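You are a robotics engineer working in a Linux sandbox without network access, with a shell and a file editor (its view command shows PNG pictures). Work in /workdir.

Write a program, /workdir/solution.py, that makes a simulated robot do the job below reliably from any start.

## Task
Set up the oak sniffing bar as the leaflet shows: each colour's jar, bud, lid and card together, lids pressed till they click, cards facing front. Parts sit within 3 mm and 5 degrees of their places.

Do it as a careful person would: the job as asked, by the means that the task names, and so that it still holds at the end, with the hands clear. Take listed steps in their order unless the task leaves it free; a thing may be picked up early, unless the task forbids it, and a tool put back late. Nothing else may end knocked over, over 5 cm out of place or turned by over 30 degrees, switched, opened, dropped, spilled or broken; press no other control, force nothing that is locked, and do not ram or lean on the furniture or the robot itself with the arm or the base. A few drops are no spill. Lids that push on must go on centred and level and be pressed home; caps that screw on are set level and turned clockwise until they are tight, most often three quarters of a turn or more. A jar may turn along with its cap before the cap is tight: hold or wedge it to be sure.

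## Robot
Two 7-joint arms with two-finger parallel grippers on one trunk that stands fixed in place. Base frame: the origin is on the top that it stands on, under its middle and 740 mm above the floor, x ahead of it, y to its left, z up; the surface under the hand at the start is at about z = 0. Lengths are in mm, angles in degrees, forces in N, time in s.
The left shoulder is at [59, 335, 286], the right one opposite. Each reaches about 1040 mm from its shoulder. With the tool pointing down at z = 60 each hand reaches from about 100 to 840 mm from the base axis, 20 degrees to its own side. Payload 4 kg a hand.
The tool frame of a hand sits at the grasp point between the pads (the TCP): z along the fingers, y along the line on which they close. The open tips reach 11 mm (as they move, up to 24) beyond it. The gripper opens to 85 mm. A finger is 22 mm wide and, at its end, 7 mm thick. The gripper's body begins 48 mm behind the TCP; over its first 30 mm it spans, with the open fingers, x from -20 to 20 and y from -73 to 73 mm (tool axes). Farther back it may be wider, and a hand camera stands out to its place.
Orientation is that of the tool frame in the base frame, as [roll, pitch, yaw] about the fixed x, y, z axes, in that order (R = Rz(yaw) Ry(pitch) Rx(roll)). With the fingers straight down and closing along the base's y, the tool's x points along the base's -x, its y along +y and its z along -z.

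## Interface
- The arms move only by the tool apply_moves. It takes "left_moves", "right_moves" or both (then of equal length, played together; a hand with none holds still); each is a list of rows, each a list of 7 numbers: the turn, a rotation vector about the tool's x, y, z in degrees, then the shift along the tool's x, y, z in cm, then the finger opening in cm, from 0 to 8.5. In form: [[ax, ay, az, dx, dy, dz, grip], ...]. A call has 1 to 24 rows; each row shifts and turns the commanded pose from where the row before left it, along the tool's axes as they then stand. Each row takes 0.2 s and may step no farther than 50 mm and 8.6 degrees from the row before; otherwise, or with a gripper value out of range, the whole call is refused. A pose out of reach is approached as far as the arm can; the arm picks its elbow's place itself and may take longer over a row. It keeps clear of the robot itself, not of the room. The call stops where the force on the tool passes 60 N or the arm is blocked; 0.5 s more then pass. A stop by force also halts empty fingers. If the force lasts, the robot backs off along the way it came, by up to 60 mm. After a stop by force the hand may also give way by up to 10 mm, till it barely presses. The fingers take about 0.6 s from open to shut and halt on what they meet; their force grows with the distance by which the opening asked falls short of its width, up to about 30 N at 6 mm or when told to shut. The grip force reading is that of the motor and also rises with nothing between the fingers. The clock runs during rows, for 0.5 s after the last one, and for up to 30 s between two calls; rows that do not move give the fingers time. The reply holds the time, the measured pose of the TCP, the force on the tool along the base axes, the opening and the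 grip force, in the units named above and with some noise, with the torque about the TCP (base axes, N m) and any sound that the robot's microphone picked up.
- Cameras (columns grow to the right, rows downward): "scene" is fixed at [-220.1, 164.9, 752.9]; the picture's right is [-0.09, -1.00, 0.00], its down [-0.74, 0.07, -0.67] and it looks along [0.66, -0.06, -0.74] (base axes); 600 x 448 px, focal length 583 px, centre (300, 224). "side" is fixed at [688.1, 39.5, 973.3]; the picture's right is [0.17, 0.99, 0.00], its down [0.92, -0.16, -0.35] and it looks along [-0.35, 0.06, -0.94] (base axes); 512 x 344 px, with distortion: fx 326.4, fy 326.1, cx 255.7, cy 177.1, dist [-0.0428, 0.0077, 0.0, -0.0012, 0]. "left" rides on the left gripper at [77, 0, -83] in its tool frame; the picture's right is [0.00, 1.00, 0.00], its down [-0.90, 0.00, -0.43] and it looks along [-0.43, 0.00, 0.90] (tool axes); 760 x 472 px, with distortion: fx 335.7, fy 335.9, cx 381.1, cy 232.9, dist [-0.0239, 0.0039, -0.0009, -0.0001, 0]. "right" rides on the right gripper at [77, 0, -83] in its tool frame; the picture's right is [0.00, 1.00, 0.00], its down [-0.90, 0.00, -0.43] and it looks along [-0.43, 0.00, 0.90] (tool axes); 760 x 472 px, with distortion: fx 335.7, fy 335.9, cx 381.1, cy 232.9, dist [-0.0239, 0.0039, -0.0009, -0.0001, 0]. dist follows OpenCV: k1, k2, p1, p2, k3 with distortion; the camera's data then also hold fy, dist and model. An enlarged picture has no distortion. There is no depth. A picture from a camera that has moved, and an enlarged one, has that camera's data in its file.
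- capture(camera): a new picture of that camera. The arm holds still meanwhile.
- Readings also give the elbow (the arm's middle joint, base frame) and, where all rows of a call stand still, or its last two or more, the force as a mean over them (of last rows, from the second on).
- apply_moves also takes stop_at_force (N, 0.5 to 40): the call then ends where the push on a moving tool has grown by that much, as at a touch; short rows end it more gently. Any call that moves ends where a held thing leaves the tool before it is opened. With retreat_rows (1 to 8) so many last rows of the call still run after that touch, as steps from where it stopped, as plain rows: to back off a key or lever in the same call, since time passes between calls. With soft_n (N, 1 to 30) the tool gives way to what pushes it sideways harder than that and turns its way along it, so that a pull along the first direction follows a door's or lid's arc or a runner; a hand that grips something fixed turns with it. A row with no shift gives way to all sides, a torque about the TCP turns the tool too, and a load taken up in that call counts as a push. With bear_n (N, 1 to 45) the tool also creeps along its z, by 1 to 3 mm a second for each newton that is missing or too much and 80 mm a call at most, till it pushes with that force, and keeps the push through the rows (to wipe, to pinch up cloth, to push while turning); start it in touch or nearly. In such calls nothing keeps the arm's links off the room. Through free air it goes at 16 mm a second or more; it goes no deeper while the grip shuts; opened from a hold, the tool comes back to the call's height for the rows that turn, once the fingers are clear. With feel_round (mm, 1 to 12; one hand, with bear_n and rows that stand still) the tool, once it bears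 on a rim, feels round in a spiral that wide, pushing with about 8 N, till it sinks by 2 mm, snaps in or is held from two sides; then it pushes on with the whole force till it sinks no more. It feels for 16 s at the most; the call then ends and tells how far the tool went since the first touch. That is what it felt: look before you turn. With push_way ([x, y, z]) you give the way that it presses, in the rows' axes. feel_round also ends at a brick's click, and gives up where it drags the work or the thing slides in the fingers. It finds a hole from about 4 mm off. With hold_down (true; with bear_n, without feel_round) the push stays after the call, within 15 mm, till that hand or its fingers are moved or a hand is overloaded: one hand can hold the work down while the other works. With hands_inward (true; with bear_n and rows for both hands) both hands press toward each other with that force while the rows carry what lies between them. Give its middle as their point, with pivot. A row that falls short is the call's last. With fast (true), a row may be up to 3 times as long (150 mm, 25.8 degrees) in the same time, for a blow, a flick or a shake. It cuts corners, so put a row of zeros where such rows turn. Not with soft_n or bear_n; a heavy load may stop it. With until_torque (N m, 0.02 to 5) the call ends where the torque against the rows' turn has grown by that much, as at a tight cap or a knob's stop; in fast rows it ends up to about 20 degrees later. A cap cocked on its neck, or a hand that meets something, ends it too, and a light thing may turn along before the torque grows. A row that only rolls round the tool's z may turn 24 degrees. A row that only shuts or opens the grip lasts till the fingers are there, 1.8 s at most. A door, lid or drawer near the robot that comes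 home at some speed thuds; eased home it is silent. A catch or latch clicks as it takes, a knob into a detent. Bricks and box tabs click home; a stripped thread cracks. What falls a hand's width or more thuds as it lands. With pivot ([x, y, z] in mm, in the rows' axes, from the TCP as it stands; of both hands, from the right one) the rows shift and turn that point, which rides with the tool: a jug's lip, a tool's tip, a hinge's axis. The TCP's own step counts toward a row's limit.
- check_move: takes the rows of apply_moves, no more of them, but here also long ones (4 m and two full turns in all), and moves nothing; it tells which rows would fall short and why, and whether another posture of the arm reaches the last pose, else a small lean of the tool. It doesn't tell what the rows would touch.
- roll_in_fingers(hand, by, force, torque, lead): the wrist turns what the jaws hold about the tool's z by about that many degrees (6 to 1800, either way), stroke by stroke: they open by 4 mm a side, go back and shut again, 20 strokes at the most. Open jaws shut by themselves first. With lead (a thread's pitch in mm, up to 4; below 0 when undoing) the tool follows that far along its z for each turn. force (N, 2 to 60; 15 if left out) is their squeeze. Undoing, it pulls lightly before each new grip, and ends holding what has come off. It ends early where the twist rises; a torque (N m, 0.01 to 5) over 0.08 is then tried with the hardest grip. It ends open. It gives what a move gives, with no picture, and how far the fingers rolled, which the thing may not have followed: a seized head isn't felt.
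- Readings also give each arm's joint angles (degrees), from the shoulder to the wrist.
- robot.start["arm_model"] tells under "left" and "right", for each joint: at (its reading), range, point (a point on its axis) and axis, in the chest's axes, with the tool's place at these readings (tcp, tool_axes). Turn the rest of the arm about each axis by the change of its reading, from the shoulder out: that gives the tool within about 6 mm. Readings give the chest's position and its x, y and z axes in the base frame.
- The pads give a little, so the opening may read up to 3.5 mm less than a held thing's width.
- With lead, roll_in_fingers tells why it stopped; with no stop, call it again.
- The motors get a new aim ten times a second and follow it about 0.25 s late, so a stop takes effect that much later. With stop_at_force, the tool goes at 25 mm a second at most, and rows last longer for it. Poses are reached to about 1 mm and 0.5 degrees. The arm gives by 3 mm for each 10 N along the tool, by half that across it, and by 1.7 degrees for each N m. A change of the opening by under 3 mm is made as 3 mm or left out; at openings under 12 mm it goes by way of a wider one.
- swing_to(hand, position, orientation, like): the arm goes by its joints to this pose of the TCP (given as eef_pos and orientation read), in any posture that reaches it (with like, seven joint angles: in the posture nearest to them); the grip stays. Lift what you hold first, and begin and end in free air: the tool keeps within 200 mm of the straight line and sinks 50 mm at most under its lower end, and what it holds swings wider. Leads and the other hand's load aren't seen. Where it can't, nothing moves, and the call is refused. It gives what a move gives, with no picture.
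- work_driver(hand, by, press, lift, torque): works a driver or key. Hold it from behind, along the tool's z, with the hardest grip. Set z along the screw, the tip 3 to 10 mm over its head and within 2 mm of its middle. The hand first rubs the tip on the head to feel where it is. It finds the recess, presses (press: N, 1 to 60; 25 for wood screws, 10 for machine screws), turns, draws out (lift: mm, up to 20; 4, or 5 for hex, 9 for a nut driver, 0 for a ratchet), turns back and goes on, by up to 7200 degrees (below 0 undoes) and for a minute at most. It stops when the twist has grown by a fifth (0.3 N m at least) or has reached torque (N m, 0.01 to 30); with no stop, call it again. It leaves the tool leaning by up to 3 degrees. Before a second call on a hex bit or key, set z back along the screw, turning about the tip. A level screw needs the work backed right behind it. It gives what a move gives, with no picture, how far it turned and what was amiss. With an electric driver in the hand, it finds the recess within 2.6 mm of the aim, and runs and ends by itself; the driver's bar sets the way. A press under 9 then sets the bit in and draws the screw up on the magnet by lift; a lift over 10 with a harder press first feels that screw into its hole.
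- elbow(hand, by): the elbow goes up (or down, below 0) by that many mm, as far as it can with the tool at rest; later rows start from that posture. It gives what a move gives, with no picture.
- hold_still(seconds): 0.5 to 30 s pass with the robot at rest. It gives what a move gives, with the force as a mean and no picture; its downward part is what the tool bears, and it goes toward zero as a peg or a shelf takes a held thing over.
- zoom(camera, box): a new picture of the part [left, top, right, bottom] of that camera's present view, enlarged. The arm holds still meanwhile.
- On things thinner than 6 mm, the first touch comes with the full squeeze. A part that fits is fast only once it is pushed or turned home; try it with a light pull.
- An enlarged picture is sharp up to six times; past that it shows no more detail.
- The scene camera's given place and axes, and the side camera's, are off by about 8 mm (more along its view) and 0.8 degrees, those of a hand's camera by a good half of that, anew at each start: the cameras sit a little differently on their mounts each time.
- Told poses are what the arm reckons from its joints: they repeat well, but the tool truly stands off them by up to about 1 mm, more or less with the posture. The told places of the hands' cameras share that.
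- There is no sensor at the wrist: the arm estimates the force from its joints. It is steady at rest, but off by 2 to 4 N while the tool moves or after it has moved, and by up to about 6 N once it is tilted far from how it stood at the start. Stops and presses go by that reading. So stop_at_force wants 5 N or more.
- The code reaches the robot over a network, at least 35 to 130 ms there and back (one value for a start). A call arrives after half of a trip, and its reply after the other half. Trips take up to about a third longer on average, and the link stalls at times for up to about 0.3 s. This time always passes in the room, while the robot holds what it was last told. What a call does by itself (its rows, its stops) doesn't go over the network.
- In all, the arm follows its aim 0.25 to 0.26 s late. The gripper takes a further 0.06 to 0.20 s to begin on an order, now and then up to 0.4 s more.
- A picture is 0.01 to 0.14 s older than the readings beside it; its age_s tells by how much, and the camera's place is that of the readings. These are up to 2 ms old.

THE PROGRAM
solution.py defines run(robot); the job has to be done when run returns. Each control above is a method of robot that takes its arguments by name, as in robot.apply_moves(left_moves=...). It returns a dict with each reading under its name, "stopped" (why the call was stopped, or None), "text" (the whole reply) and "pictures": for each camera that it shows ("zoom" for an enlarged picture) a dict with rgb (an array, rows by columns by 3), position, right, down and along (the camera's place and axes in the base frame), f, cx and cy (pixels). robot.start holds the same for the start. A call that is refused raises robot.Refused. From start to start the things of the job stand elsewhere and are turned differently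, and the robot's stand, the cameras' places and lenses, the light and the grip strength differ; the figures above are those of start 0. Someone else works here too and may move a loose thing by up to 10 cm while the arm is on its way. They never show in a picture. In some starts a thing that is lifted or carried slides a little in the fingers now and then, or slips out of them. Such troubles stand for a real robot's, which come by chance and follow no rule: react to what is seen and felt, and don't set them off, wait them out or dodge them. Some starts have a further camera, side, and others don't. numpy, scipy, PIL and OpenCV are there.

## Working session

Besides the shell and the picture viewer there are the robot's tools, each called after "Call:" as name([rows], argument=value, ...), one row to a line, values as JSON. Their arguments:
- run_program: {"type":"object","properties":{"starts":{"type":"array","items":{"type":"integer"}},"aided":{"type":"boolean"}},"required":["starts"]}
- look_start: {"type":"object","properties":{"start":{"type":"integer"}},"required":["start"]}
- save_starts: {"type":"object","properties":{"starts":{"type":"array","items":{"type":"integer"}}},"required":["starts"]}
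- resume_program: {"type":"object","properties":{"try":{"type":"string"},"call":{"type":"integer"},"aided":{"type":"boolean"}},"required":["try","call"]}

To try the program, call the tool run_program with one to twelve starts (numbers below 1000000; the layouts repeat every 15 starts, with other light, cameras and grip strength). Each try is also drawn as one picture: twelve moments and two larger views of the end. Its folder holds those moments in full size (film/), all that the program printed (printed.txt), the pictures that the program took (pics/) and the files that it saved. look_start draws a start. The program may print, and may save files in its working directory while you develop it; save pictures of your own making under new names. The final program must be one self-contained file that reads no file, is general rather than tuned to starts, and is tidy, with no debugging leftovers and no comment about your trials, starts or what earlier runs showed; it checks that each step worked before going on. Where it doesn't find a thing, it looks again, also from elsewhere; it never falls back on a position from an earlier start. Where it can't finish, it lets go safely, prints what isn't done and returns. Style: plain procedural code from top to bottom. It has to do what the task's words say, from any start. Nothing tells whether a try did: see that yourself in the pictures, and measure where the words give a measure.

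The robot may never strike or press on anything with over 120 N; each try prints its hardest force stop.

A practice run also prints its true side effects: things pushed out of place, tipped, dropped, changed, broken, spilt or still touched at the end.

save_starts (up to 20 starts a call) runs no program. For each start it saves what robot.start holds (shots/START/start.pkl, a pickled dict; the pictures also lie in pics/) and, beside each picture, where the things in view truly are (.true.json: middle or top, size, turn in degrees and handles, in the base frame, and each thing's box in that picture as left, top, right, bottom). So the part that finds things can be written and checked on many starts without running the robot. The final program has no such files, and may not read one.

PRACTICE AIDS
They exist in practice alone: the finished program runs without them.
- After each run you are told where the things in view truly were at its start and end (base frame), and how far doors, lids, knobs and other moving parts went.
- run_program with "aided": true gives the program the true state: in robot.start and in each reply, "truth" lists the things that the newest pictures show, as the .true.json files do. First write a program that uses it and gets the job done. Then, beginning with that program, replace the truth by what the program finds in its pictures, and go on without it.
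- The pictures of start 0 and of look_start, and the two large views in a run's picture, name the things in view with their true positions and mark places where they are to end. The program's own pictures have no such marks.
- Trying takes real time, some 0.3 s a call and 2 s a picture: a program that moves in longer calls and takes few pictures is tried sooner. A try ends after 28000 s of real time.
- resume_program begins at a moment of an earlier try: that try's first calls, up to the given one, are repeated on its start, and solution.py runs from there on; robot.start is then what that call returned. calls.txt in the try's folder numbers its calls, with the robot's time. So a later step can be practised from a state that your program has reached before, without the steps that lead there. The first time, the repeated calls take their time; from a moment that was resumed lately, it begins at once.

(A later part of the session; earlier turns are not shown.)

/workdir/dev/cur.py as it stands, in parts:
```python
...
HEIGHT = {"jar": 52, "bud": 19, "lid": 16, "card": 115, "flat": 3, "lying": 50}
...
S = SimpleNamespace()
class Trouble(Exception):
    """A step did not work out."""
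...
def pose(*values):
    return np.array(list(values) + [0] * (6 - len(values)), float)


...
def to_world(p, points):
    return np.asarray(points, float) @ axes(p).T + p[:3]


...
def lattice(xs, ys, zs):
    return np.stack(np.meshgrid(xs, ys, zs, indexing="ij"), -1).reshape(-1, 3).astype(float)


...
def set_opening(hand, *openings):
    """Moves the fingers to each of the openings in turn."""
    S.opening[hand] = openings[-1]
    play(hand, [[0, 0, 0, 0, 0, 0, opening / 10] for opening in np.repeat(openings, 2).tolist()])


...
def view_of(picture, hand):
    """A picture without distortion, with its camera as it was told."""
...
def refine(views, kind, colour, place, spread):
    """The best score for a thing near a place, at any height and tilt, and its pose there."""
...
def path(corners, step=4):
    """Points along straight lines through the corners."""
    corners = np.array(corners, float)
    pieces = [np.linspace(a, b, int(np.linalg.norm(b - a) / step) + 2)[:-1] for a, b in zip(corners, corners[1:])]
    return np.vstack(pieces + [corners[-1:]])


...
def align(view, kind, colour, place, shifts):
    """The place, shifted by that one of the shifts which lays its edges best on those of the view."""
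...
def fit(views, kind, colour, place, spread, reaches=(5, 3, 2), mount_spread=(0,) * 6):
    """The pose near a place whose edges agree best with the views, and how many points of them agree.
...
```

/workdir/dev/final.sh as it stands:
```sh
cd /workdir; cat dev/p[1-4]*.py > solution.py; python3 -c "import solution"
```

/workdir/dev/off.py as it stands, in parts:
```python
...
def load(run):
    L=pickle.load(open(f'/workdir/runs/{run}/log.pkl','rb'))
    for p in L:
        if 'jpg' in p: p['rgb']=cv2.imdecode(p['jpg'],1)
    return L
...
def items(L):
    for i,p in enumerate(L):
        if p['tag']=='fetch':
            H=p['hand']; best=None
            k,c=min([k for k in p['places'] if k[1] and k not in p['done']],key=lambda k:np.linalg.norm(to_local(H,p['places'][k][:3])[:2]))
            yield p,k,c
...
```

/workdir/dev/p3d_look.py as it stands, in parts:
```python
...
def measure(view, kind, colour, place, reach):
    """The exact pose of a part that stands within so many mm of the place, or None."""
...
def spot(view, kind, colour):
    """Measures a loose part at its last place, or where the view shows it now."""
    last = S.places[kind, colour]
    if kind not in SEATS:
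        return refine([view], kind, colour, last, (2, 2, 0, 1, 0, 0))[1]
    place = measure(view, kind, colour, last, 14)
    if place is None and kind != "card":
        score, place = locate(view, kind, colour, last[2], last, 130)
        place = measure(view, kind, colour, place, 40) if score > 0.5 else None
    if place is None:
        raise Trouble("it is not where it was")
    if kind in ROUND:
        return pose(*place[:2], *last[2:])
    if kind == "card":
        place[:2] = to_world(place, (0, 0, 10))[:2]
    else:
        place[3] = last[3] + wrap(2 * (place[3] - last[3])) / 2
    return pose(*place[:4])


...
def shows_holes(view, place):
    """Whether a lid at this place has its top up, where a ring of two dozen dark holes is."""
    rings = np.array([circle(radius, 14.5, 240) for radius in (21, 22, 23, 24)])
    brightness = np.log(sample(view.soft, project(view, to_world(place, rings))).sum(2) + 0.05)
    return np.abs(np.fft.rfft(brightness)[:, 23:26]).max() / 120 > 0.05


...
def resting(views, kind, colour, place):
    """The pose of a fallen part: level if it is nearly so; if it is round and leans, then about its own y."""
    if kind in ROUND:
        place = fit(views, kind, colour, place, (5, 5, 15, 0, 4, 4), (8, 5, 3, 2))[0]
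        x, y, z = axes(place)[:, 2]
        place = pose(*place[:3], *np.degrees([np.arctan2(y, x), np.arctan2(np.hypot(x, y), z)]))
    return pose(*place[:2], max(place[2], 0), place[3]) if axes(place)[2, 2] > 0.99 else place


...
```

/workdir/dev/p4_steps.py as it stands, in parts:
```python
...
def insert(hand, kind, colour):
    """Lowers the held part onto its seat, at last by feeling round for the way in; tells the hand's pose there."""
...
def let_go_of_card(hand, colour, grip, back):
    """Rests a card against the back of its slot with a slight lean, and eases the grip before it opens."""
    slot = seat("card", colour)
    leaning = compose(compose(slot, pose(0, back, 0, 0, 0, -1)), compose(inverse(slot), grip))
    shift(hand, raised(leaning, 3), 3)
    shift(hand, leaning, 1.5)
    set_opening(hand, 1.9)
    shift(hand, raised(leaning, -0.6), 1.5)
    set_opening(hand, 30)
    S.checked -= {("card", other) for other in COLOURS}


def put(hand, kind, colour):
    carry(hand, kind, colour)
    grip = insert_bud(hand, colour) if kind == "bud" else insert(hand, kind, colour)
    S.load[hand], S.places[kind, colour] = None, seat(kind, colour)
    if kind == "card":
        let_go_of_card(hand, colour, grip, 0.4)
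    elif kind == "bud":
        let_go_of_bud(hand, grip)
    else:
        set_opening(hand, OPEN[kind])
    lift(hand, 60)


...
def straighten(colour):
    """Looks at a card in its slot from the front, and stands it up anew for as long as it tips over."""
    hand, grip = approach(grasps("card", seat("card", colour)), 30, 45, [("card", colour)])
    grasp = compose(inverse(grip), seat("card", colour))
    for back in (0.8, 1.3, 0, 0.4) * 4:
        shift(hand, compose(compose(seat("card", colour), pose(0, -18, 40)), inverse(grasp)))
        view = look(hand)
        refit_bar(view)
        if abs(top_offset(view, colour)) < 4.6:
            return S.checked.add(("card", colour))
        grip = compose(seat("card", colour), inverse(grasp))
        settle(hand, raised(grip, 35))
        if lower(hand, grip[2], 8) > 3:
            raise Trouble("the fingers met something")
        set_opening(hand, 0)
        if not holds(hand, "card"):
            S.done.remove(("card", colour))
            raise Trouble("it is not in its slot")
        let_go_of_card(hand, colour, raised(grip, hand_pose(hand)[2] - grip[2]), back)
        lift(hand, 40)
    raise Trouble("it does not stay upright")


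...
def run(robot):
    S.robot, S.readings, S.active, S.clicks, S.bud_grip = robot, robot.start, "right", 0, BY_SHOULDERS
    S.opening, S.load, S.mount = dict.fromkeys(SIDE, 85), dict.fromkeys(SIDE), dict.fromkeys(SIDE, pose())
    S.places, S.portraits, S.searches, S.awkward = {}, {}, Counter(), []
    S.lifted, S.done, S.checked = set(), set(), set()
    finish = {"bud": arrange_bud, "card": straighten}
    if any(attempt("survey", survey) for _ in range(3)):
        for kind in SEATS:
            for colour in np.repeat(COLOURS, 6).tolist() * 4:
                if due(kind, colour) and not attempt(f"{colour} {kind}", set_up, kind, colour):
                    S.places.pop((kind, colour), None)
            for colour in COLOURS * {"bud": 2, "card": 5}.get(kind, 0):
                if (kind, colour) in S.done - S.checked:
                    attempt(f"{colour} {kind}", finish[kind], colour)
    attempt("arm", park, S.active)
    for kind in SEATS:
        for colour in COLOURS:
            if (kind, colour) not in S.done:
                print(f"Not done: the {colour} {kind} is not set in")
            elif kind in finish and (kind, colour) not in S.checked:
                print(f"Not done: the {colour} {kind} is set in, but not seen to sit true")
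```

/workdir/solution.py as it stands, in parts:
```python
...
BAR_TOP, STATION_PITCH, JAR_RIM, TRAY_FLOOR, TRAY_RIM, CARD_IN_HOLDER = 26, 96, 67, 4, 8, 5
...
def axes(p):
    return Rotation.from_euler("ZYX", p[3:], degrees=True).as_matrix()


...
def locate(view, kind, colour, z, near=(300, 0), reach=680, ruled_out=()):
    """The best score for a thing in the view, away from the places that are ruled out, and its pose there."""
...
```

Call:
run_program(starts=[13,6,9,3,10], aided=true)

```text
start 13: the program ran to its end; ended at 1045 s after 926 calls; force stops 0; side effects: none; picture: runs/119_start13/film.png
truly, at the start (base frame, mm): oak jar bar middle [296.0, -48.0, 14.0], turned -46.0 degrees; green sniffing jar middle [-10.0, 119.0, 26.0], turned -48.0 degrees; green bud middle [370.0, -366.0, 14.0], turned 49.0 degrees; green name card middle [643.0, -150.0, 63.0], turned -77.0 degrees; orange sniffing jar middle [154.0, 133.0, 26.0], turned -36.0 degrees; orange bud middle [288.0, -317.0, 14.0], turned 63.0 degrees; orange name card middle [680.0, -141.0, 63.0], turned -77.0 degrees; purple sniffing jar middle [120.0, -36.0, 26.0], turned -35.0 degrees; purple bud middle [329.0, -341.0, 14.0], turned 77.0 degrees; purple name card middle [606.0, -158.0, 63.0], turned -77.0 degrees; green lens lid middle [261.0, 213.0, 8.0], turned -49.0 degrees; orange lens lid middle [73.0, 225.0, 8.0], turned -50.0 degrees; purple lens lid middle [173.0, 267.0, 8.0], turned -31.0 degrees; leaflet middle [462.0, 225.0, 133.0], turned -47.0 degrees; sample tray middle [329.0, -341.0, 4.0], turned -31.0 degrees; card holder middle [642.0, -150.0, 13.0], turned -77.0 degrees
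truly, at the end (base frame, mm): oak jar bar middle [296.0, -48.0, 14.0], turned -46.0 degrees; green sniffing jar middle [-10.0, 119.0, 26.0], turned -48.0 degrees; green bud middle [370.0, -366.0, 14.0], turned 49.0 degrees; green name card middle [262.0, 52.0, 72.0], turned -46.0 degrees; orange sniffing jar middle [154.0, 133.0, 26.0], turned -36.0 degrees; orange bud middle [288.0, -317.0, 14.0], turned 63.0 degrees; orange name card middle [327.0, -18.0, 73.0], turned -47.0 degrees; purple sniffing jar middle [120.0, -36.0, 26.0], turned -35.0 degrees; purple bud middle [329.0, -341.0, 14.0], turned 77.0 degrees; purple name card middle [396.0, -86.0, 72.0], turned -46.0 degrees; green lens lid middle [261.0, 213.0, 8.0], turned -49.0 degrees; orange lens lid middle [73.0, 225.0, 8.0], turned -50.0 degrees; purple lens lid middle [173.0, 267.0, 8.0], turned -31.0 degrees; card holder middle [642.0, -150.0, 13.0], turned -77.0 degrees; sample tray middle [329.0, -341.0, 4.0], turned -31.0 degrees; leaflet middle [462.0, 225.0, 133.0], turned -47.0 degrees
  MOVED 369 green name card by 20 z73 t2
  MOVED 646 orange name card by 20 z73 t1
x..xxxxxxxxxxxxxxxx..x.xxxx.x.xx..x..xx.x.x.xx.xx..x.xx.x..x.x..xxxx.x..x.x.x.xxx.xx

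926 1045.0

start 6: the program ran to its end; ended at 1091 s after 952 calls; force stops 0; side effects: none; picture: runs/119_start6/film.png
truly, at the start (base frame, mm): oak jar bar middle [342.0, -66.0, 14.0], turned -50.0 degrees; green sniffing jar middle [16.0, 133.0, 26.0], turned -60.0 degrees; green bud middle [423.0, -354.0, 14.0], turned 38.0 degrees; green name card middle [567.0, -270.0, 63.0], turned -58.0 degrees; orange sniffing jar middle [141.0, 97.0, 26.0], turned -78.0 degrees; orange bud middle [352.0, -290.0, 14.0], turned 52.0 degrees; orange name card middle [599.0, -249.0, 63.0], turned -58.0 degrees; purple sniffing jar middle [77.0, -125.0, 26.0], turned -6.0 degrees; purple bud middle [387.0, -322.0, 14.0], turned 66.0 degrees; purple name card middle [535.0, -290.0, 63.0], turned -58.0 degrees; green lens lid middle [303.0, 240.0, 8.0], turned -63.0 degrees; orange lens lid middle [213.0, 181.0, 8.0], turned -69.0 degrees; purple lens lid middle [182.0, 319.0, 8.0], turned -29.0 degrees; leaflet middle [550.0, 85.0, 133.0], turned -36.0 degrees; sample tray middle [387.0, -322.0, 4.0], turned -42.0 degrees; card holder middle [566.0, -270.0, 13.0], turned -58.0 degrees
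truly, at the end (base frame, mm): oak jar bar middle [342.0, -66.0, 14.0], turned -50.0 degrees; green sniffing jar middle [16.0, 133.0, 26.0], turned -60.0 degrees; green bud middle [423.0, -354.0, 14.0], turned 38.0 degrees; green name card middle [315.0, 37.0, 72.0], turned -50.0 degrees; orange sniffing jar middle [141.0, 97.0, 26.0], turned -78.0 degrees; orange bud middle [352.0, -290.0, 14.0], turned 52.0 degrees; orange name card middle [374.0, -39.0, 73.0], turned -50.0 degrees; purple sniffing jar middle [77.0, -125.0, 26.0], turned -6.0 degrees; purple bud middle [387.0, -322.0, 14.0], turned 66.0 degrees; purple name card middle [436.0, -111.0, 73.0], turned -50.0 degrees; green lens lid middle [303.0, 240.0, 8.0], turned -63.0 degrees; orange lens lid middle [213.0, 181.0, 8.0], turned -69.0 degrees; purple lens lid middle [182.0, 319.0, 8.0], turned -29.0 degrees; leaflet middle [550.0, 85.0, 133.0], turned -36.0 degrees; card holder middle [567.0, -270.0, 13.0], turned -58.0 degrees; sample tray middle [387.0, -322.0, 4.0], turned -42.0 degrees
  MOVED 368 green name card by 20 z73 t2
  MOVED 656 orange name card by 19 z73 t0
..x..x...xxxxx.....xx..x........xxxx.x.x..xxx....x..xxx..x.xxxxx.xxx..x.x.x..x.xxxx.

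952 1091.0

start 9: the program ran to its end; ended at 1027 s after 948 calls; force stops 0; side effects: none; picture: runs/119_start9/film.png
truly, at the start (base frame, mm): oak jar bar middle [360.0, -47.0, 14.0], turned -48.0 degrees; green sniffing jar middle [54.0, 110.0, 26.0], turned -51.0 degrees; green bud middle [476.0, -345.0, 14.0], turned 47.0 degrees; green name card middle [560.0, -210.0, 63.0], turned -51.0 degrees; orange sniffing jar middle [179.0, 91.0, 26.0], turned -41.0 degrees; orange bud middle [395.0, -293.0, 14.0], turned 61.0 degrees; orange name card middle [589.0, -186.0, 63.0], turned -51.0 degrees; purple sniffing jar middle [134.0, -54.0, 26.0], turned -52.0 degrees; purple bud middle [436.0, -319.0, 14.0], turned 75.0 degrees; purple name card middle [530.0, -234.0, 63.0], turned -51.0 degrees; green lens lid middle [247.0, 203.0, 8.0], turned -49.0 degrees; orange lens lid middle [123.0, 156.0, 8.0], turned -65.0 degrees; purple lens lid middle [191.0, 319.0, 8.0], turned -23.0 degrees; card holder middle [559.0, -211.0, 13.0], turned -51.0 degrees; sample tray middle [435.0, -319.0, 4.0], turned -33.0 degrees; leaflet middle [550.0, 138.0, 133.0], turned -49.0 degrees
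truly, at the end (base frame, mm): oak jar bar middle [360.0, -47.0, 14.0], turned -48.0 degrees; green sniffing jar middle [54.0, 110.0, 26.0], turned -51.0 degrees; green bud middle [476.0, -345.0, 14.0], turned 47.0 degrees; green name card middle [330.0, 55.0, 72.0], turned -48.0 degrees; orange sniffing jar middle [179.0, 91.0, 26.0], turned -41.0 degrees; orange bud middle [395.0, -293.0, 14.0], turned 61.0 degrees; orange name card middle [394.0, -16.0, 72.0], turned -48.0 degrees; purple sniffing jar middle [134.0, -54.0, 26.0], turned -52.0 degrees; purple bud middle [436.0, -319.0, 14.0], turned 75.0 degrees; purple name card middle [457.0, -89.0, 73.0], turned -48.0 degrees; green lens lid middle [247.0, 203.0, 8.0], turned -49.0 degrees; orange lens lid middle [123.0, 156.0, 8.0], turned -65.0 degrees; purple lens lid middle [191.0, 319.0, 8.0], turned -23.0 degrees; card holder middle [558.0, -211.0, 13.0], turned -51.0 degrees; leaflet middle [550.0, 138.0, 133.0], turned -49.0 degrees; sample tray middle [435.0, -319.0, 4.0], turned -33.0 degrees
  MOVED 367 green name card by 21 z72 t5
  MOVED 660 orange name card by 21 z72 t5
..xxxxx.xxx.xxxx.xxxx..xxxxxxxxxx.xxx.xxx.xx.x.xxxx..x.xxxxxxxxxx...x.xxxx.xxxxxxx..

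948 1026.8

start 3: the program ran to its end; ended at 1082 s after 969 calls; force stops 0; side effects: none; picture: runs/119_start3/film.png
truly, at the start (base frame, mm): oak jar bar middle [302.0, -53.0, 14.0], turned -64.0 degrees; green sniffing jar middle [-6.0, 116.0, 26.0], turned -29.0 degrees; green bud middle [336.0, -415.0, 14.0], turned 14.0 degrees; green name card middle [528.0, -175.0, 63.0], turned -9.0 degrees; orange sniffing jar middle [136.0, 130.0, 26.0], turned -39.0 degrees; orange bud middle [297.0, -327.0, 14.0], turned 28.0 degrees; orange name card middle [534.0, -138.0, 63.0], turned -9.0 degrees; purple sniffing jar middle [93.0, -53.0, 26.0], turned -45.0 degrees; purple bud middle [316.0, -371.0, 14.0], turned 42.0 degrees; purple name card middle [522.0, -213.0, 63.0], turned -9.0 degrees; green lens lid middle [297.0, 169.0, 8.0], turned -51.0 degrees; orange lens lid middle [53.0, 188.0, 8.0], turned -53.0 degrees; purple lens lid middle [150.0, 260.0, 8.0], turned -56.0 degrees; leaflet middle [509.0, 195.0, 133.0], turned -49.0 degrees; card holder middle [528.0, -177.0, 13.0], turned -9.0 degrees; sample tray middle [316.0, -371.0, 4.0], turned -66.0 degrees
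truly, at the end (base frame, mm): oak jar bar middle [302.0, -53.0, 14.0], turned -64.0 degrees; green sniffing jar middle [-6.0, 116.0, 26.0], turned -29.0 degrees; green bud middle [336.0, -415.0, 14.0], turned 14.0 degrees; green name card middle [294.0, 49.0, 72.0], turned -64.0 degrees; orange sniffing jar middle [136.0, 130.0, 26.0], turned -39.0 degrees; orange bud middle [297.0, -327.0, 14.0], turned 28.0 degrees; orange name card middle [341.0, -34.0, 73.0], turned -64.0 degrees; purple sniffing jar middle [93.0, -53.0, 26.0], turned -45.0 degrees; purple bud middle [316.0, -371.0, 14.0], turned 42.0 degrees; purple name card middle [387.0, -119.0, 72.0], turned -64.0 degrees; green lens lid middle [297.0, 169.0, 8.0], turned -51.0 degrees; orange lens lid middle [53.0, 188.0, 8.0], turned -53.0 degrees; purple lens lid middle [150.0, 260.0, 8.0], turned -56.0 degrees; card holder middle [528.0, -177.0, 13.0], turned -9.0 degrees; sample tray middle [316.0, -371.0, 4.0], turned -66.0 degrees; leaflet middle [509.0, 195.0, 133.0], turned -49.0 degrees
  MOVED 374 green name card by 21 z72 t5
  MOVED 663 orange name card by 19 z73 t1
xxxx...xxxx.x..x.....xxxxx.xxxxx..x..xx.x..xxx.x.x.xx......xx.x.xxxx.x.x....xx..x.xx

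969 1081.9

start 10: the program ran to its end; ended at 589 s after 456 calls; force stops 0; side effects: none; picture: runs/119_start10/film.png
truly, at the start (base frame, mm): oak jar bar middle [359.0, -45.0, 14.0], turned -31.0 degrees; green sniffing jar middle [-19.0, 131.0, 26.0], turned -64.0 degrees; green bud middle [320.0, -353.0, 14.0], turned 28.0 degrees; green name card middle [573.0, -264.0, 63.0], turned -50.0 degrees; orange sniffing jar middle [157.0, 79.0, 26.0], turned -41.0 degrees; orange bud middle [260.0, -278.0, 14.0], turned 42.0 degrees; orange name card middle [602.0, -239.0, 63.0], turned -50.0 degrees; purple sniffing jar middle [121.0, -120.0, 26.0], turned -25.0 degrees; purple bud middle [290.0, -316.0, 14.0], turned 56.0 degrees; purple name card middle [544.0, -288.0, 63.0], turned -50.0 degrees; green lens lid middle [225.0, 128.0, 8.0], turned -56.0 degrees; orange lens lid middle [69.0, 187.0, 8.0], turned -73.0 degrees; purple lens lid middle [311.0, 246.0, 8.0], turned -66.0 degrees; leaflet middle [555.0, 82.0, 133.0], turned -45.0 degrees; sample tray middle [290.0, -316.0, 4.0], turned -52.0 degrees; card holder middle [572.0, -264.0, 13.0], turned -50.0 degrees
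truly, at the end (base frame, mm): oak jar bar middle [359.0, -45.0, 14.0], turned -31.0 degrees; green sniffing jar middle [-19.0, 131.0, 26.0], turned -64.0 degrees; green bud middle [320.0, -353.0, 14.0], turned 28.0 degrees; green name card middle [390.0, 40.0, 20.0], turned -35.0 degrees; orange sniffing jar middle [157.0, 79.0, 26.0], turned -41.0 degrees; orange bud middle [260.0, -278.0, 14.0], turned 42.0 degrees; orange name card middle [601.0, -238.0, 63.0], turned -48.0 degrees; purple sniffing jar middle [121.0, -120.0, 26.0], turned -25.0 degrees; purple bud middle [290.0, -316.0, 14.0], turned 56.0 degrees; purple name card middle [465.0, -54.0, 72.0], turned -31.0 degrees; green lens lid middle [225.0, 128.0, 8.0], turned -56.0 degrees; orange lens lid middle [69.0, 187.0, 8.0], turned -73.0 degrees; purple lens lid middle [311.0, 246.0, 8.0], turned -66.0 degrees; leaflet middle [560.0, 88.0, 133.0], turned -46.0 degrees; card holder middle [573.0, -264.0, 13.0], turned -48.0 degrees; sample tray middle [290.0, -316.0, 4.0], turned -52.0 degrees
  !! stopped 90 stopped in row 15 (right hand): the held thing left the tool; the comm
Trouble with the green: stopped in row 15 (right hand): the held thing left the tool; the commanded pose is now the measured one
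   at 90
  MOVED 95 green name card by 357 z21 t110
  MOVED 109 leaflet by 6 z133 t0
  blocked 112 card 17.6
  blocked 123 card 17.4
  blocked 132 card 17.8
  blocked 145 card 18.1
  blocked 157 card 17.4
Trouble with the orange: it does not go in
   at 159
  MOVED 168 orange name card by 319 z63 t0
x.xxx.....xx...xxxxxx.xxx.xx

456 588.9
```

```bash
cd /workdir; python3 - <<'E'
import pickle,glob,numpy as np,itertools
A=np.vstack([np.array(pickle.load(open(f,'rb')),float) for f in glob.glob('runs/119*/cards.pkl')])
ok=A[:,8]<3; N='lean back ease dz up left'.split()
def st(b): return '%2d%% b%2d f%2d (%d)'%(100*ok[b].mean(),100*(~ok&(A[:,7]>0))[b].mean(),100*(~ok&(A[:,7]<0))[b].mean(),b.sum())
for k,n in enumerate(N): print(n,' | '.join('%g: %s y%.1f'%(v,st(A[:,k]==v),np.abs(A[(A[:,k]==v)&ok,7]).mean()) for v in np.unique(A[:,k])))
for i,j in ((0,1),(0,2),(2,3),(2,4),(0,3)):
    print(N[i],N[j])
    for v in np.unique(A[:,i]): print('  ',v,' | '.join('%g: %s'%(w,st((A[:,i]==v)&(A[:,j]==w))) for w in np.unique(A[:,j])))
print([A[A[:,2]==e,6].mean() for e in (0,1.9,2.6)])
E
sed -n '96,112p' runs/119_start10/trace.txt | cut -c1-200
```

```text
lean 0: 28% b45 f25 (77) y0.8 | 0.35: 32% b49 f18 (105) y1.1 | 0.7: 55% b38 f 5 (93) y1.5 | 1: 43% b51 f 4 (89) y1.6
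back 0: 30% b54 f14 (134) y1.2 | 0.5: 42% b43 f13 (128) y1.3 | 1: 50% b39 f10 (102) y1.4
ease 0: 38% b51 f10 (129) y1.2 | 1.9: 41% b46 f11 (113) y1.5 | 2.6: 40% b40 f18 (122) y1.2
dz -0.4: 41% b44 f13 (172) y1.3 | 0: 39% b47 f13 (192) y1.3
up 0: 46% b42 f10 (192) y1.3 | 15: 33% b50 f15 (172) y1.4
left 0: 40% b46 f13 (364) y1.3
lean back
   0.0 0: 13% b54 f31 (22) | 0.5: 31% b41 f27 (29) | 1: 38% b42 f19 (26)
   0.35 0: 27% b54 f18 (48) | 0.5: 29% b54 f16 (31) | 1: 46% b34 f19 (26)
   0.7 0: 42% b53 f 3 (26) | 0.5: 61% b29 f 8 (34) | 1: 60% b36 f 3 (33)
   1.0 0: 36% b55 f 7 (38) | 0.5: 47% b50 f 2 (34) | 1: 52% b47 f 0 (17)
lean ease
   0.0 0: 38% b45 f16 (31) | 1.9: 16% b55 f27 (18) | 2.6: 25% b39 f35 (28)
   0.35 0: 37% b48 f13 (37) | 1.9: 33% b48 f18 (27) | 2.6: 26% b51 f21 (41)
   0.7 0: 47% b47 f 5 (36) | 1.9: 57% b40 f 2 (35) | 2.6: 68% b22 f 9 (22)
   1.0 0: 28% b68 f 4 (25) | 1.9: 45% b48 f 6 (33) | 2.6: 54% b41 f 3 (31)
ease dz
   0.0 -0.4: 38% b51 f10 (60) | 0: 39% b50 f10 (69)
   1.9 -0.4: 49% b39 f11 (53) | 0: 35% b53 f11 (60)
   2.6 -0.4: 38% b42 f18 (59) | 0: 42% b39 f17 (63)
ease up
   0.0 0: 40% b52 f 7 (70) | 15: 37% b49 f13 (59)
   1.9 0: 50% b35 f14 (64) | 15: 30% b61 f 8 (49)
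   2.6 0: 50% b37 f12 (58) | 15: 32% b43 f23 (64)
lean dz
   0.0 -0.4: 35% b38 f25 (31) | 0: 23% b50 f26 (46)
   0.35 -0.4: 30% b50 f19 (52) | 0: 33% b49 f16 (53)
   0.7 -0.4: 58% b37 f 4 (48) | 0: 53% b40 f 6 (45)
   1.0 -0.4: 41% b51 f 7 (41) | 0: 45% b52 f 2 (48)
[np.float64(31.758914728682168), np.float64(16.192920353982302), np.float64(14.981967213114752)]
96 shift<settle<reach_for<fetch r [ 602.4 -238.1  159.8  -49.    -0.2    0. ] gap 22.1/0.1 ask 22.0 F[-1.1, -0.5, 0.7] q[-22, 64, -80, 75, 62, 88, 80]   
97 look<reach_for<fetch<fetch r [ 602.4 -238.1  159.8  -49.    -0.2    0. ] gap 22.1/0.1 ask 22.0 F[-1.1, -0.5, 0.7] q[-22, 64, -80, 75, 62, 88, 80]   
98 shift<lower<lower<fetch r [ 602.8 -238.1  117.2  -49.    -0.2    0. ] gap 22.1/0.1 ask 22.0 F[0.0, -0.3, 1.8] q[-22, 67, -78, 78, 65, 84, 78]   
99 set_opening<fetch<fetch<trial r [ 602.9 -238.2  117.1  -49.     0.2   -0.3] gap 2.9/38.4 ask 0.0 F[-0.7, -0.9, 1.5] q[-22, 67, -78, 77, 65, 84, 79]   
100 shift<lift<fetch<fetch r [ 602.4 -238.4  156.9  -48.9    0.2   -0.2] gap 2.9/38.6 ask 0.0 F[-0.9, -1.0, 1.0] q[-22, 64, -81, 75, 63, 88, 80]   
101 approach<carry<put<trial r [ 602.4 -238.4  156.9  -48.9    0.2   -0.2] gap 2.9/38.6 ask 0.0 F[-0.9, -1.0, 1.0] q[-22, 64, -81, 75, 63, 88, 80]   every row is in reach
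102 follow<approach<carry<put r [381.2  -8.  181.4 -31.    0.1   0.1] gap 2.9/38.5 ask 0.0 F[0.1, 0.5, 1.7] q[3, 56, -84, 94, 56, 82, 55]   
103 look<aim<insert<put r [381.2  -8.  181.4 -31.    0.1   0.1] gap 2.9/38.5 ask 0.0 F[0.1, 0.5, 1.7] q[3, 56, -84, 94, 56, 82, 55]   
104 shift<settle<aim<insert r [380.4  -8.9 149.7 -31.1   0.1  -0.2] gap 2.9/38.3 ask 0.0 F[0.3, -2.0, 5.5] q[3, 58, -81, 96, 58, 79, 53]   
105 shift<settle<aim<insert r [380.4  -9.  148.3 -31.1   0.2   0. ] gap 2.9/38.8 ask 0.0 F[0.2, -1.6, 6.6] q[3, 58, -81, 97, 58, 78, 53]   
106 shift<settle<aim<insert r [380.4  -9.  147.7 -31.2   0.2   0. ] gap 2.9/38.0 ask 0.0 F[1.2, -2.1, 6.8] q[3, 58, -81, 97, 58, 78, 53]   
107 shift<settle<aim<insert r [379.8  -9.9 144.6 -31.1   0.1  -0.2] gap 2.9/38.5 ask 0.0 F[0.0, -1.8, 1.3] q[3, 58, -81, 97, 59, 78, 53]   
108 shift<settle<aim<insert r [381.  -10.4 147.7 -31.1   0.6  -0.3] gap 2.9/38.4 ask 0.0 F[0.7, -1.1, 1.3] q[3, 58, -81, 97, 58, 79, 54]   
109 look<aim<insert<put r [381.  -10.4 147.7 -31.1   0.6  -0.3] gap 2.9/38.4 ask 0.0 F[0.7, -1.1, 1.3] q[3, 58, -81, 97, 58, 79, 54]   
110 shift<settle<aim<insert r [380.1  -8.6 147.6 -31.1   0.1  -0.2] gap 2.9/38.2 ask 0.0 F[0.6, -1.4, 1.9] q[4, 58, -81, 97, 58, 79, 53]   
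111 look<aim<insert<put r [380.1  -8.6 147.6 -31.1   0.1  -0.2] gap 2.9/38.2 ask 0.0 F[0.6, -1.4, 1.9] q[4, 58, -81, 97, 58, 79, 53]   
112 shift<lower<lower<insert r [380.3  -8.4 142.1 -31.1   0.2  -0.3] gap 2.9/38.5 ask 0.0 F[0.5, -0.6, 2.6] q[4, 59, -81, 97, 59, 78, 53] stopped in row 5 (right hand): the force on the tool changed  
```

View /workdir/runs/119_start10/film.png

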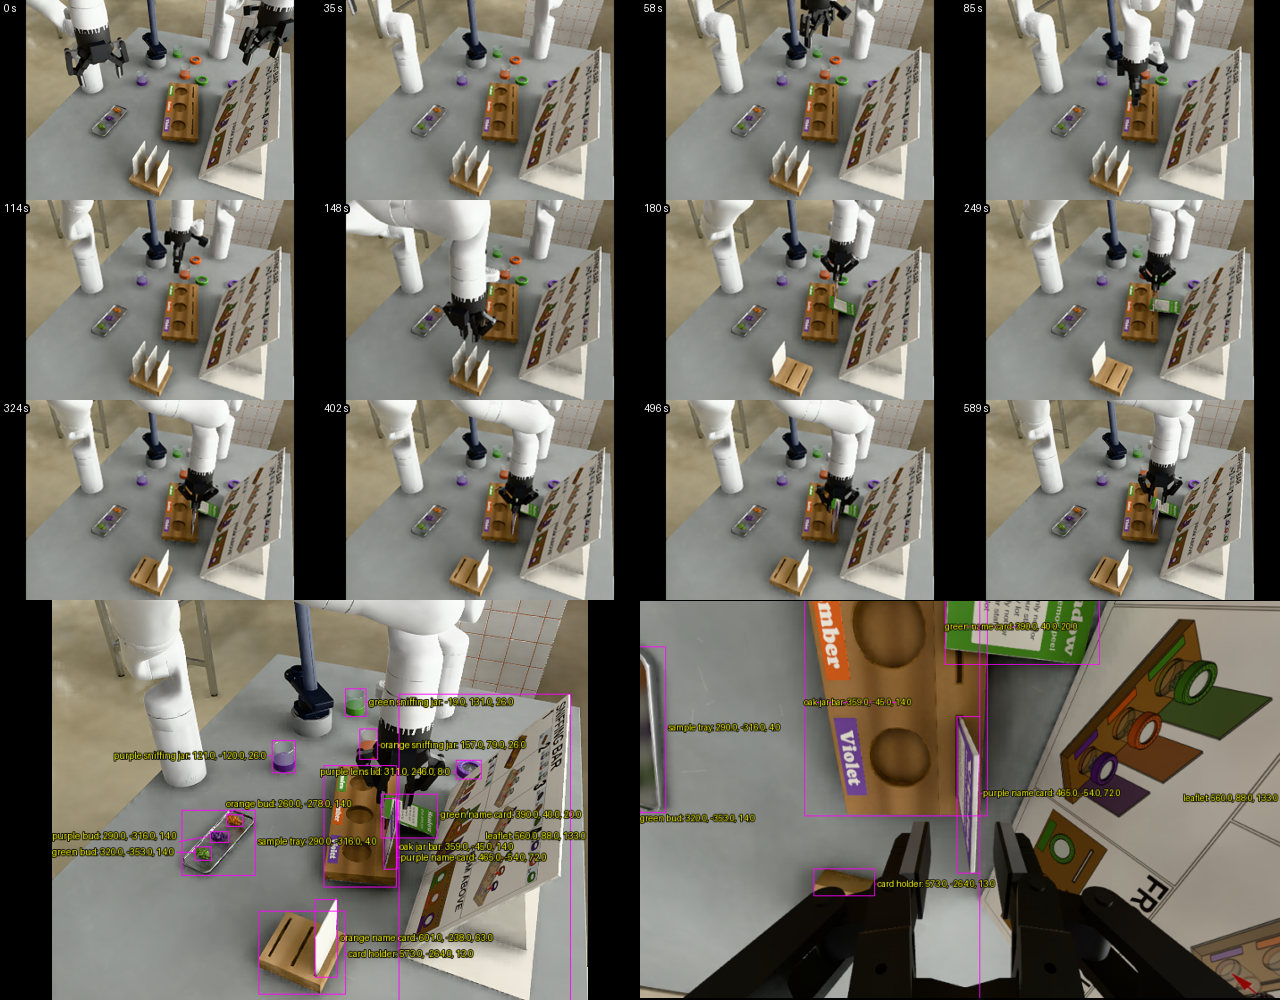

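```bash
cd /workdir; python3 - <<'E'
def sub(f,a,b):
    s=open(f).read(); assert s.count(a)==1,(f,a,s.count(a)); open(f,'w').write(s.replace(a,b))
f='dev/p4_steps.py'
sub(f,'pose(0, back, 0, 0, 0, -1))','pose(0, back, 0, 0, 0, -0.75))')
sub(f,'set_opening(hand, 1.9)','set_opening(hand, 2.4)')
sub(f,'let_go_of_card(hand, colour, grip, 0.4)','let_go_of_card(hand, colour, grip, 0.6)')
sub(f,'for back in (0.8, 1.3, 0, 0.4) * 4:','for back in (1, 0.5, 1.4, 0.8, 0.1) * 2:')
sub(f,'''    raise Trouble("it does not stay upright")''','''    S.awkward.append((hand, grip))
    raise Trouble("it does not stay upright")''')
sub(f,'{"bud": 2, "card": 5}','{"bud": 2, "card": 8}')
f='dev/p3d_look.py'
sub(f,'''        place = pose(*place[:3], *np.degrees([np.arctan2(y, x), np.arctan2(np.hypot(x, y), z)]))
''','''        place = pose(*place[:3], *np.degrees([np.arctan2(y, x), np.arccos(z) if z < 0.978 else 0]))
''')
E
cat dev/p[1-4]*.py > dev/cur.py; cat > dev/t40.py <<'E'
import sys,glob,pickle,json; sys.path.insert(0,'/workdir/dev')
from cur import *
np.set_printoptions(suppress=True,precision=2,linewidth=200)
for f in sorted(glob.glob('/workdir/runs/11[578]*/log.pkl')):
    for p in pickle.load(open(f,'rb')):
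        if p['tag']!='reach_for': continue
        k={72:'lid',68:'jar'}.get(round(p['gap']))
        C=[(np.hypot(*(q-p['hand'])[:2]),c) for (kk,c),q in p['places'].items() if kk==k]
        if not C: continue
        c=min(C)[1]; t=p['truth'][c+(' lens lid' if k=='lid' else ' sniffing jar')]; last=p['places'][k,c]
        if t['tilt']<5 and last[2]<10: continue
        p['rgb']=cv2.imdecode(p['jpg'],1); S.mount={p['cam']:p['mount']}; S.places=p['places']; S.done=p['done']; v=view_of(p,p['cam'])
        sh=np.arange(-14,14.1,.75); pl=align(v,k,c,last,lattice(sh,sh,[0])); pl,n=fit([v],k,c,pl,(3,3,.3,0,0,0))
        s,r=refine([v],k,c,last,(2,2,0,0,0,0)); mid=lambda q:(to_world(q,(0,0,HEIGHT[k]/2))-t['centre']).round(1)
        print(f.split('/')[3],p['n'],k,c[0],t['tilt'],'z%d'%p['hand'][2],mid(last),'fit',n,mid(pl)[:2],'ref %.2f'%s,mid(r)[:2],k=='lid' and shows_holes(v,pl))
E
python3 dev/t40.py
```

```text
115_start7 324 lid o 180 z112 [ 2.5 -2.1  0. ] fit 57 [ 1.  -0.2] ref 1.00 [ 1.8 -1.3] False
115_start7 328 lid o 180 z51 [ 1.  -0.2  0. ] fit 59 [ 1.  -0.4] ref 1.00 [ 1.2 -1.7] False
115_start7 400 lid o 164 z113 [ 7.6  1.4 -7. ] fit 59 [5.7 1.1] ref 1.00 [ 6.4 -0.3] False
115_start7 404 lid o 164 z51 [ 5.6  1.1 -7. ] fit 59 [5.9 1.4] ref 0.94 [6.2 0.6] False
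115_start7 566 lid p 180 z113 [ 2.3 -2.2  0. ] fit 58 [ 0.5 -0.5] ref 1.00 [ 1.3 -1.6] False
115_start7 568 lid p 180 z51 [ 0.5 -0.5  0. ] fit 59 [ 0.8 -0.6] ref 0.94 [ 1.7 -1. ] False
117_start12 415 lid o 180 z112 [-0.9 -0.7 -2. ] fit 58 [-0.2 -0.3] ref 1.00 [-2.1 -0.3] False
117_start12 417 lid o 180 z52 [-0.2 -0.3 -2. ] fit 60 [-0.7 -0.6] ref 0.93 [-1.5 -0.9] False
117_start12 560 lid p 180 z113 [ 0.9 -2.5  0. ] fit 60 [-0.4 -1. ] ref 1.00 [0.2 0.2] False
117_start12 562 lid p 180 z51 [-0.4 -1.   0. ] fit 60 [-0.4 -0.8] ref 0.91 [0.5 0.2] False
117_start13 188 jar o 0 z162 [-2.1  1.8 11. ] fit 17 [ 0.1 -5. ] ref 0.97 [-1.5  1.3] False
117_start13 284 jar o 0 z159 [-0.7 -0.1 11. ] fit 16 [-1.  -5.4] ref 0.87 [-0.1  1.3] False
117_start13 541 jar p 90 z133 [ 9.2 -1.2  1. ] fit 9 [13.4  7.3] ref 0.62 [11.  6.] False
117_start13 586 jar p 90 z132 [10.  -5.4  1. ] fit 10 [14.5  7.6] ref 0.62 [10.7  7.5] False
117_start3 357 lid o 166 z112 [ 1.8 -0.5 -6. ] fit 37 [0.5 1.3] ref 1.00 [1.3 1.4] False
117_start3 361 lid o 166 z51 [ 0.5  1.3 -6. ] fit 23 [-0.4  2. ] ref 0.94 [0.5 0.6] False
117_start3 371 lid o 166 z113 [ 1.4  1.6 -6. ] fit 37 [0.  1.5] ref 1.00 [0.1 1.5] False
117_start3 442 lid p 180 z113 [ 0.3 -1.5  0. ] fit 58 [ 0.1 -1.1] ref 1.00 [-1.3 -1.9] False
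117_start3 444 lid p 180 z50 [ 0.1 -1.1  0. ] fit 60 [-0.3 -1.5] ref 0.95 [-1.  -2.4] False
117_start9 346 lid o 179 z114 [-2.3 -1.2 -1. ] fit 59 [-1.3 -1.6] ref 1.00 [-3.5 -1.9] False
117_start9 349 lid o 179 z51 [-1.3 -1.6 -1. ] fit 4 [-9.2 14.2] ref 0.00 [ -3.1 -12.6] False
117_start9 352 lid o 179 z112 [-39.5  49.3  -1. ] fit 59 [-39.3  49.8] ref 1.00 [-39.7  48.2] False
117_start9 358 lid o 179 z52 [-39.3  49.8  -1. ] fit 59 [-39.5  49.5] ref 0.99 [-40.4  48.4] False
117_start9 475 lid p 180 z113 [-2.5 -1.   0. ] fit 53 [-1.5 -1.3] ref 1.00 [-2.9 -2.1] False
117_start9 478 lid p 180 z51 [-1.5 -1.3  0. ] fit 59 [-1.7 -1.3] ref 0.97 [-2.6 -2.3] False
118_start1 268 jar o 0 z162 [ 0.3  1.7 -0.7] fit 53 [-0.   1.2] ref 0.85 [2.8 7.5] False
118_start1 271 jar o 0 z115 [ 0.   1.2 -0.7] fit 58 [-0.   1.1] ref 0.72 [-4.1 -5.9] False
118_start1 714 lid p 180 z116 [0.6 0.9 2.7] fit 38 [ 1.  -0.4] ref 1.00 [ 0.4 -1.6] False
118_start1 829 lid p 180 z116 [0.8 0.5 2.9] fit 38 [ 0.9 -0.6] ref 1.00 [ 1.5 -1.8] False
118_start1 889 lid p 180 z116 [ 0.1 -0.5  1.9] fit 52 [0.3 0.3] ref 1.00 [0.3 3. ] False
118_start1 891 lid p 180 z54 [0.3 0.3 1.9] fit 54 [0.2 0.6] ref 1.00 [1.2 2.4] False
118_start13 368 jar o 0 z162 [-1.  -0.6 -2.2] fit 53 [-1.6 -0. ] ref 1.00 [-7.7  5.1] False
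118_start13 370 jar o 0 z113 [-1.6  0.  -2.2] fit 50 [-1.7 -0.3] ref 0.96 [-8.6  6.3] False
118_start13 624 lid g 0 z139 [-0.7 -0.7 -0.2] fit 80 [-1.1 -1.1] ref 1.00 [-0.5 -0.1] True
118_start13 626 lid g 0 z78 [-1.  -1.1 -0.2] fit 80 [-1.  -1.1] ref 1.00 [-2.5 -1. ] True
118_start13 802 lid o 175 z115 [-0.   0.3  0.2] fit 58 [0.7 1. ] ref 1.00 [2.3 1.4] False
118_start13 804 lid o 175 z53 [0.7 1.  0.2] fit 60 [0.8 1.1] ref 0.99 [2.4 2. ] False
118_start13 945 lid p 46 z134 [-1.6 -0.5  1.3] fit 79 [-0.7 -0.4] ref 1.00 [-1.   0.3] True
118_start13 948 lid p 46 z74 [-0.7 -0.4  1.3] fit 74 [-0.8 -0.3] ref 1.00 [-1.7  0.2] True
118_start5 171 jar g 0 z157 [-1.6  0.7 -5.2] fit 34 [-0.2  1.1] ref 1.00 [5.1 8.1] False
118_start5 173 jar g 0 z111 [-0.1  1.  -5.2] fit 23 [0.6 1. ] ref 0.95 [4.4 9.6] False
118_start5 253 jar g 0 z158 [-1.4 -0.2 -5.3] fit 46 [-1.4  1.3] ref 0.93 [-5.4  7.6] False
118_start5 255 jar g 0 z110 [-1.4  1.3 -5.3] fit 27 [-1.8  2.1] ref 0.90 [-8.7  9.5] False
118_start5 594 lid g 34 z130 [-0.8  0.9  0.3] fit 78 [-0.3  1. ] ref 0.99 [1.4 0.9] True
118_start5 597 lid g 0 z70 [ 81.7 -11.   14.3] fit 2 [ 82.8 -23.8] ref 0.16 [ 91.6 -18. ] False
118_start5 767 lid o 0 z140 [-0.9  1.2 -0.2] fit 79 [-0.5  0.9] ref 0.96 [-1.9  1. ] True
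118_start5 770 lid o 0 z78 [-0.5  0.9 -0.2] fit 79 [-0.4  0.9] ref 0.96 [0.3 2.2] True
118_start5 878 lid p 143 z130 [ 0.1  1.1 -1.9] fit 52 [-0.2  0.9] ref 1.00 [0.3 1.4] False
118_start5 880 lid p 143 z68 [-0.2  0.9 -1.9] fit 48 [-0.   0.1] ref 1.00 [0.9 1.5] False
118_start8 170 jar g 0 z160 [-2.7  1.2 -1.7] fit 43 [-1.6  0.8] ref 1.00 [4.1 6.9] False
118_start8 173 jar g 0 z114 [-1.7  0.9 -1.7] fit 46 [-1.3  0.2] ref 0.91 [5.1 6.7] False
118_start8 490 jar p 0 z161 [ 0.2  0.  -1.7] fit 45 [-0.9  0.3] ref 0.76 [ 4.2 -1.2] False
118_start8 493 jar p 0 z114 [-0.9  0.3 -1.7] fit 47 [-0.7  0. ] ref 0.81 [-6.5  7.1] False
118_start8 718 lid o 0 z139 [-1.6 -0.7  0.8] fit 81 [-1.7 -1.3] ref 0.99 [-1.4 -2.8] True
118_start8 722 lid o 0 z79 [-1.7 -1.3  0.8] fit 81 [-1.8 -1.5] ref 0.99 [-0.6 -1.6] True
118_start8 825 lid p 180 z114 [-1.5  1.   2.1] fit 55 [-1.3 -0.1] ref 1.00 [-2.6 -1.2] False
118_start8 827 lid p 180 z53 [-1.2 -0.1  2.1] fit 0 [-17.7  10.9] ref 0.00 [-1.2 -0.1] False
118_start8 830 lid p 180 z115 [-55.1 -68.7   2.1] fit 58 [-54.8 -68.6] ref 1.00 [-52.3 -69. ] False
118_start8 834 lid p 180 z52 [-54.8 -68.6   2.1] fit 59 [-55.1 -68.2] ref 1.00 [-52.8 -68.1] False
```

```bash
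cd /workdir; python3 - <<'E'
def sub(f,a,b):
    s=open(f).read(); assert s.count(a)==1,(f,a,s.count(a)); open(f,'w').write(s.replace(a,b))
f='dev/p3d_look.py'
sub(f,'''        score, place = locate(view, kind, colour, last[2], last, 130)
        place = measure(view, kind, colour, place, 40) if score > 0.5 else None
''','''        score, rough = locate(view, kind, colour, last[2], last, 130)
        place = measure(view, kind, colour, rough, 40) if score > 0.5 else None
        if place is None and kind == "lid" and score > 0.92:
            place = rough
''')
sub(f,'''        return pose(*place[:2], *last[2:])
''','''        return pose(*place[:2], *last[2:4], *place[4:])
''')
sub(f,'''    return pose(*place[:2], max(place[2], 0), place[3]) if axes(place)[2, 2] > 0.99 else place
''','''    ground = 0 if place[2] < 6 else BAR_TOP if abs(place[2] - BAR_TOP) < 6 else place[2]
    return pose(*place[:2], ground, place[3]) if axes(place)[2, 2] > 0.99 else place
''')
E
sh dev/final.sh; awk 'length>120' solution.py; wc -l solution.py; sed -n '/^def resting/,/^def find_again/p' solution.py; grep -a "lower<lower<fetch" runs/118_start13/trace.txt | tail -1 | cut -c1-200;  grep -a "lower<lower<fetch" runs/118_start8/trace.txt | tail -1 | cut -c1-200
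```

```text
1537 solution.py
def resting(views, kind, colour, place):
    """The pose of a fallen part: level if it is nearly so; if it is round and leans, then about its own y."""
    if kind in ROUND:
        place = fit(views, kind, colour, place, (5, 5, 15, 0, 4, 4), (8, 5, 3, 2))[0]
        x, y, z = axes(place)[:, 2]
        place = pose(*place[:3], *np.degrees([np.arctan2(y, x), np.arccos(z) if z < 0.978 else 0]))
    ground = 0 if place[2] < 6 else BAR_TOP if abs(place[2] - BAR_TOP) < 6 else place[2]
    return pose(*place[:2], ground, place[3]) if axes(place)[2, 2] > 0.99 else place


def find_fallen(kind, colour):
    """Looks for a part that has left the fingers, however it stands, lies or leans; tells as what it is found."""
    guises = {"jar": [("jar", colour), ("lying", colour)], "lid": [("lid", colour)],
              "card": [("flat", colour), ("flat", "bright")]}[kind]
    for guise in guises:
        S.places.pop(guise, None)
    views = look_down(hand_pose(S.active), 260) + list(look_round(LOOKOUTS + MORE_LOOKOUTS * (kind in ROUND)))
    found = []
    for guise in guises:
        visited, spread = [], (15, 15, 15, *TUMBLE[guise[0]])
        while len(visited) < 2 and (seen := sightings(views, *guise, BAR_TOP, visited, 0.4)):
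            visited.append(seen[0])
            if close := [view for yaw in (0, 120, 240) for view in look_down(seen[0], 210, range(yaw, yaw + 90, 30))]:
                found.append((*refine(close, *guise, seen[0], spread), guise, close))
    for score, place, guise, close in sorted(found, key=lambda entry: -entry[0]):
        if score > 0.65 and axes(place)[2, 2] > 0.5:
            S.places[guise] = resting(close, *guise, place)
            return guise
    return None


def find_again(kind, colour):
1047 shift<lower<lower<fetch r [ 479.3 -182.6   13.5  133.5    0.     0.2] gap 82.3/0.1 ask 82.0 F[0.9, -1.6, -0.7] q[32, 43, 19, 107, -24, 33, -43]   
952 shift<lower<lower<fetch l [299.3  52.4  27.5  81.7   3.9   9.4] gap 84.7/0.0 ask 82.0 F[0.3, 0.0, 1.1] q[22, 42, -28, 115, 18, 32, 37]   
```

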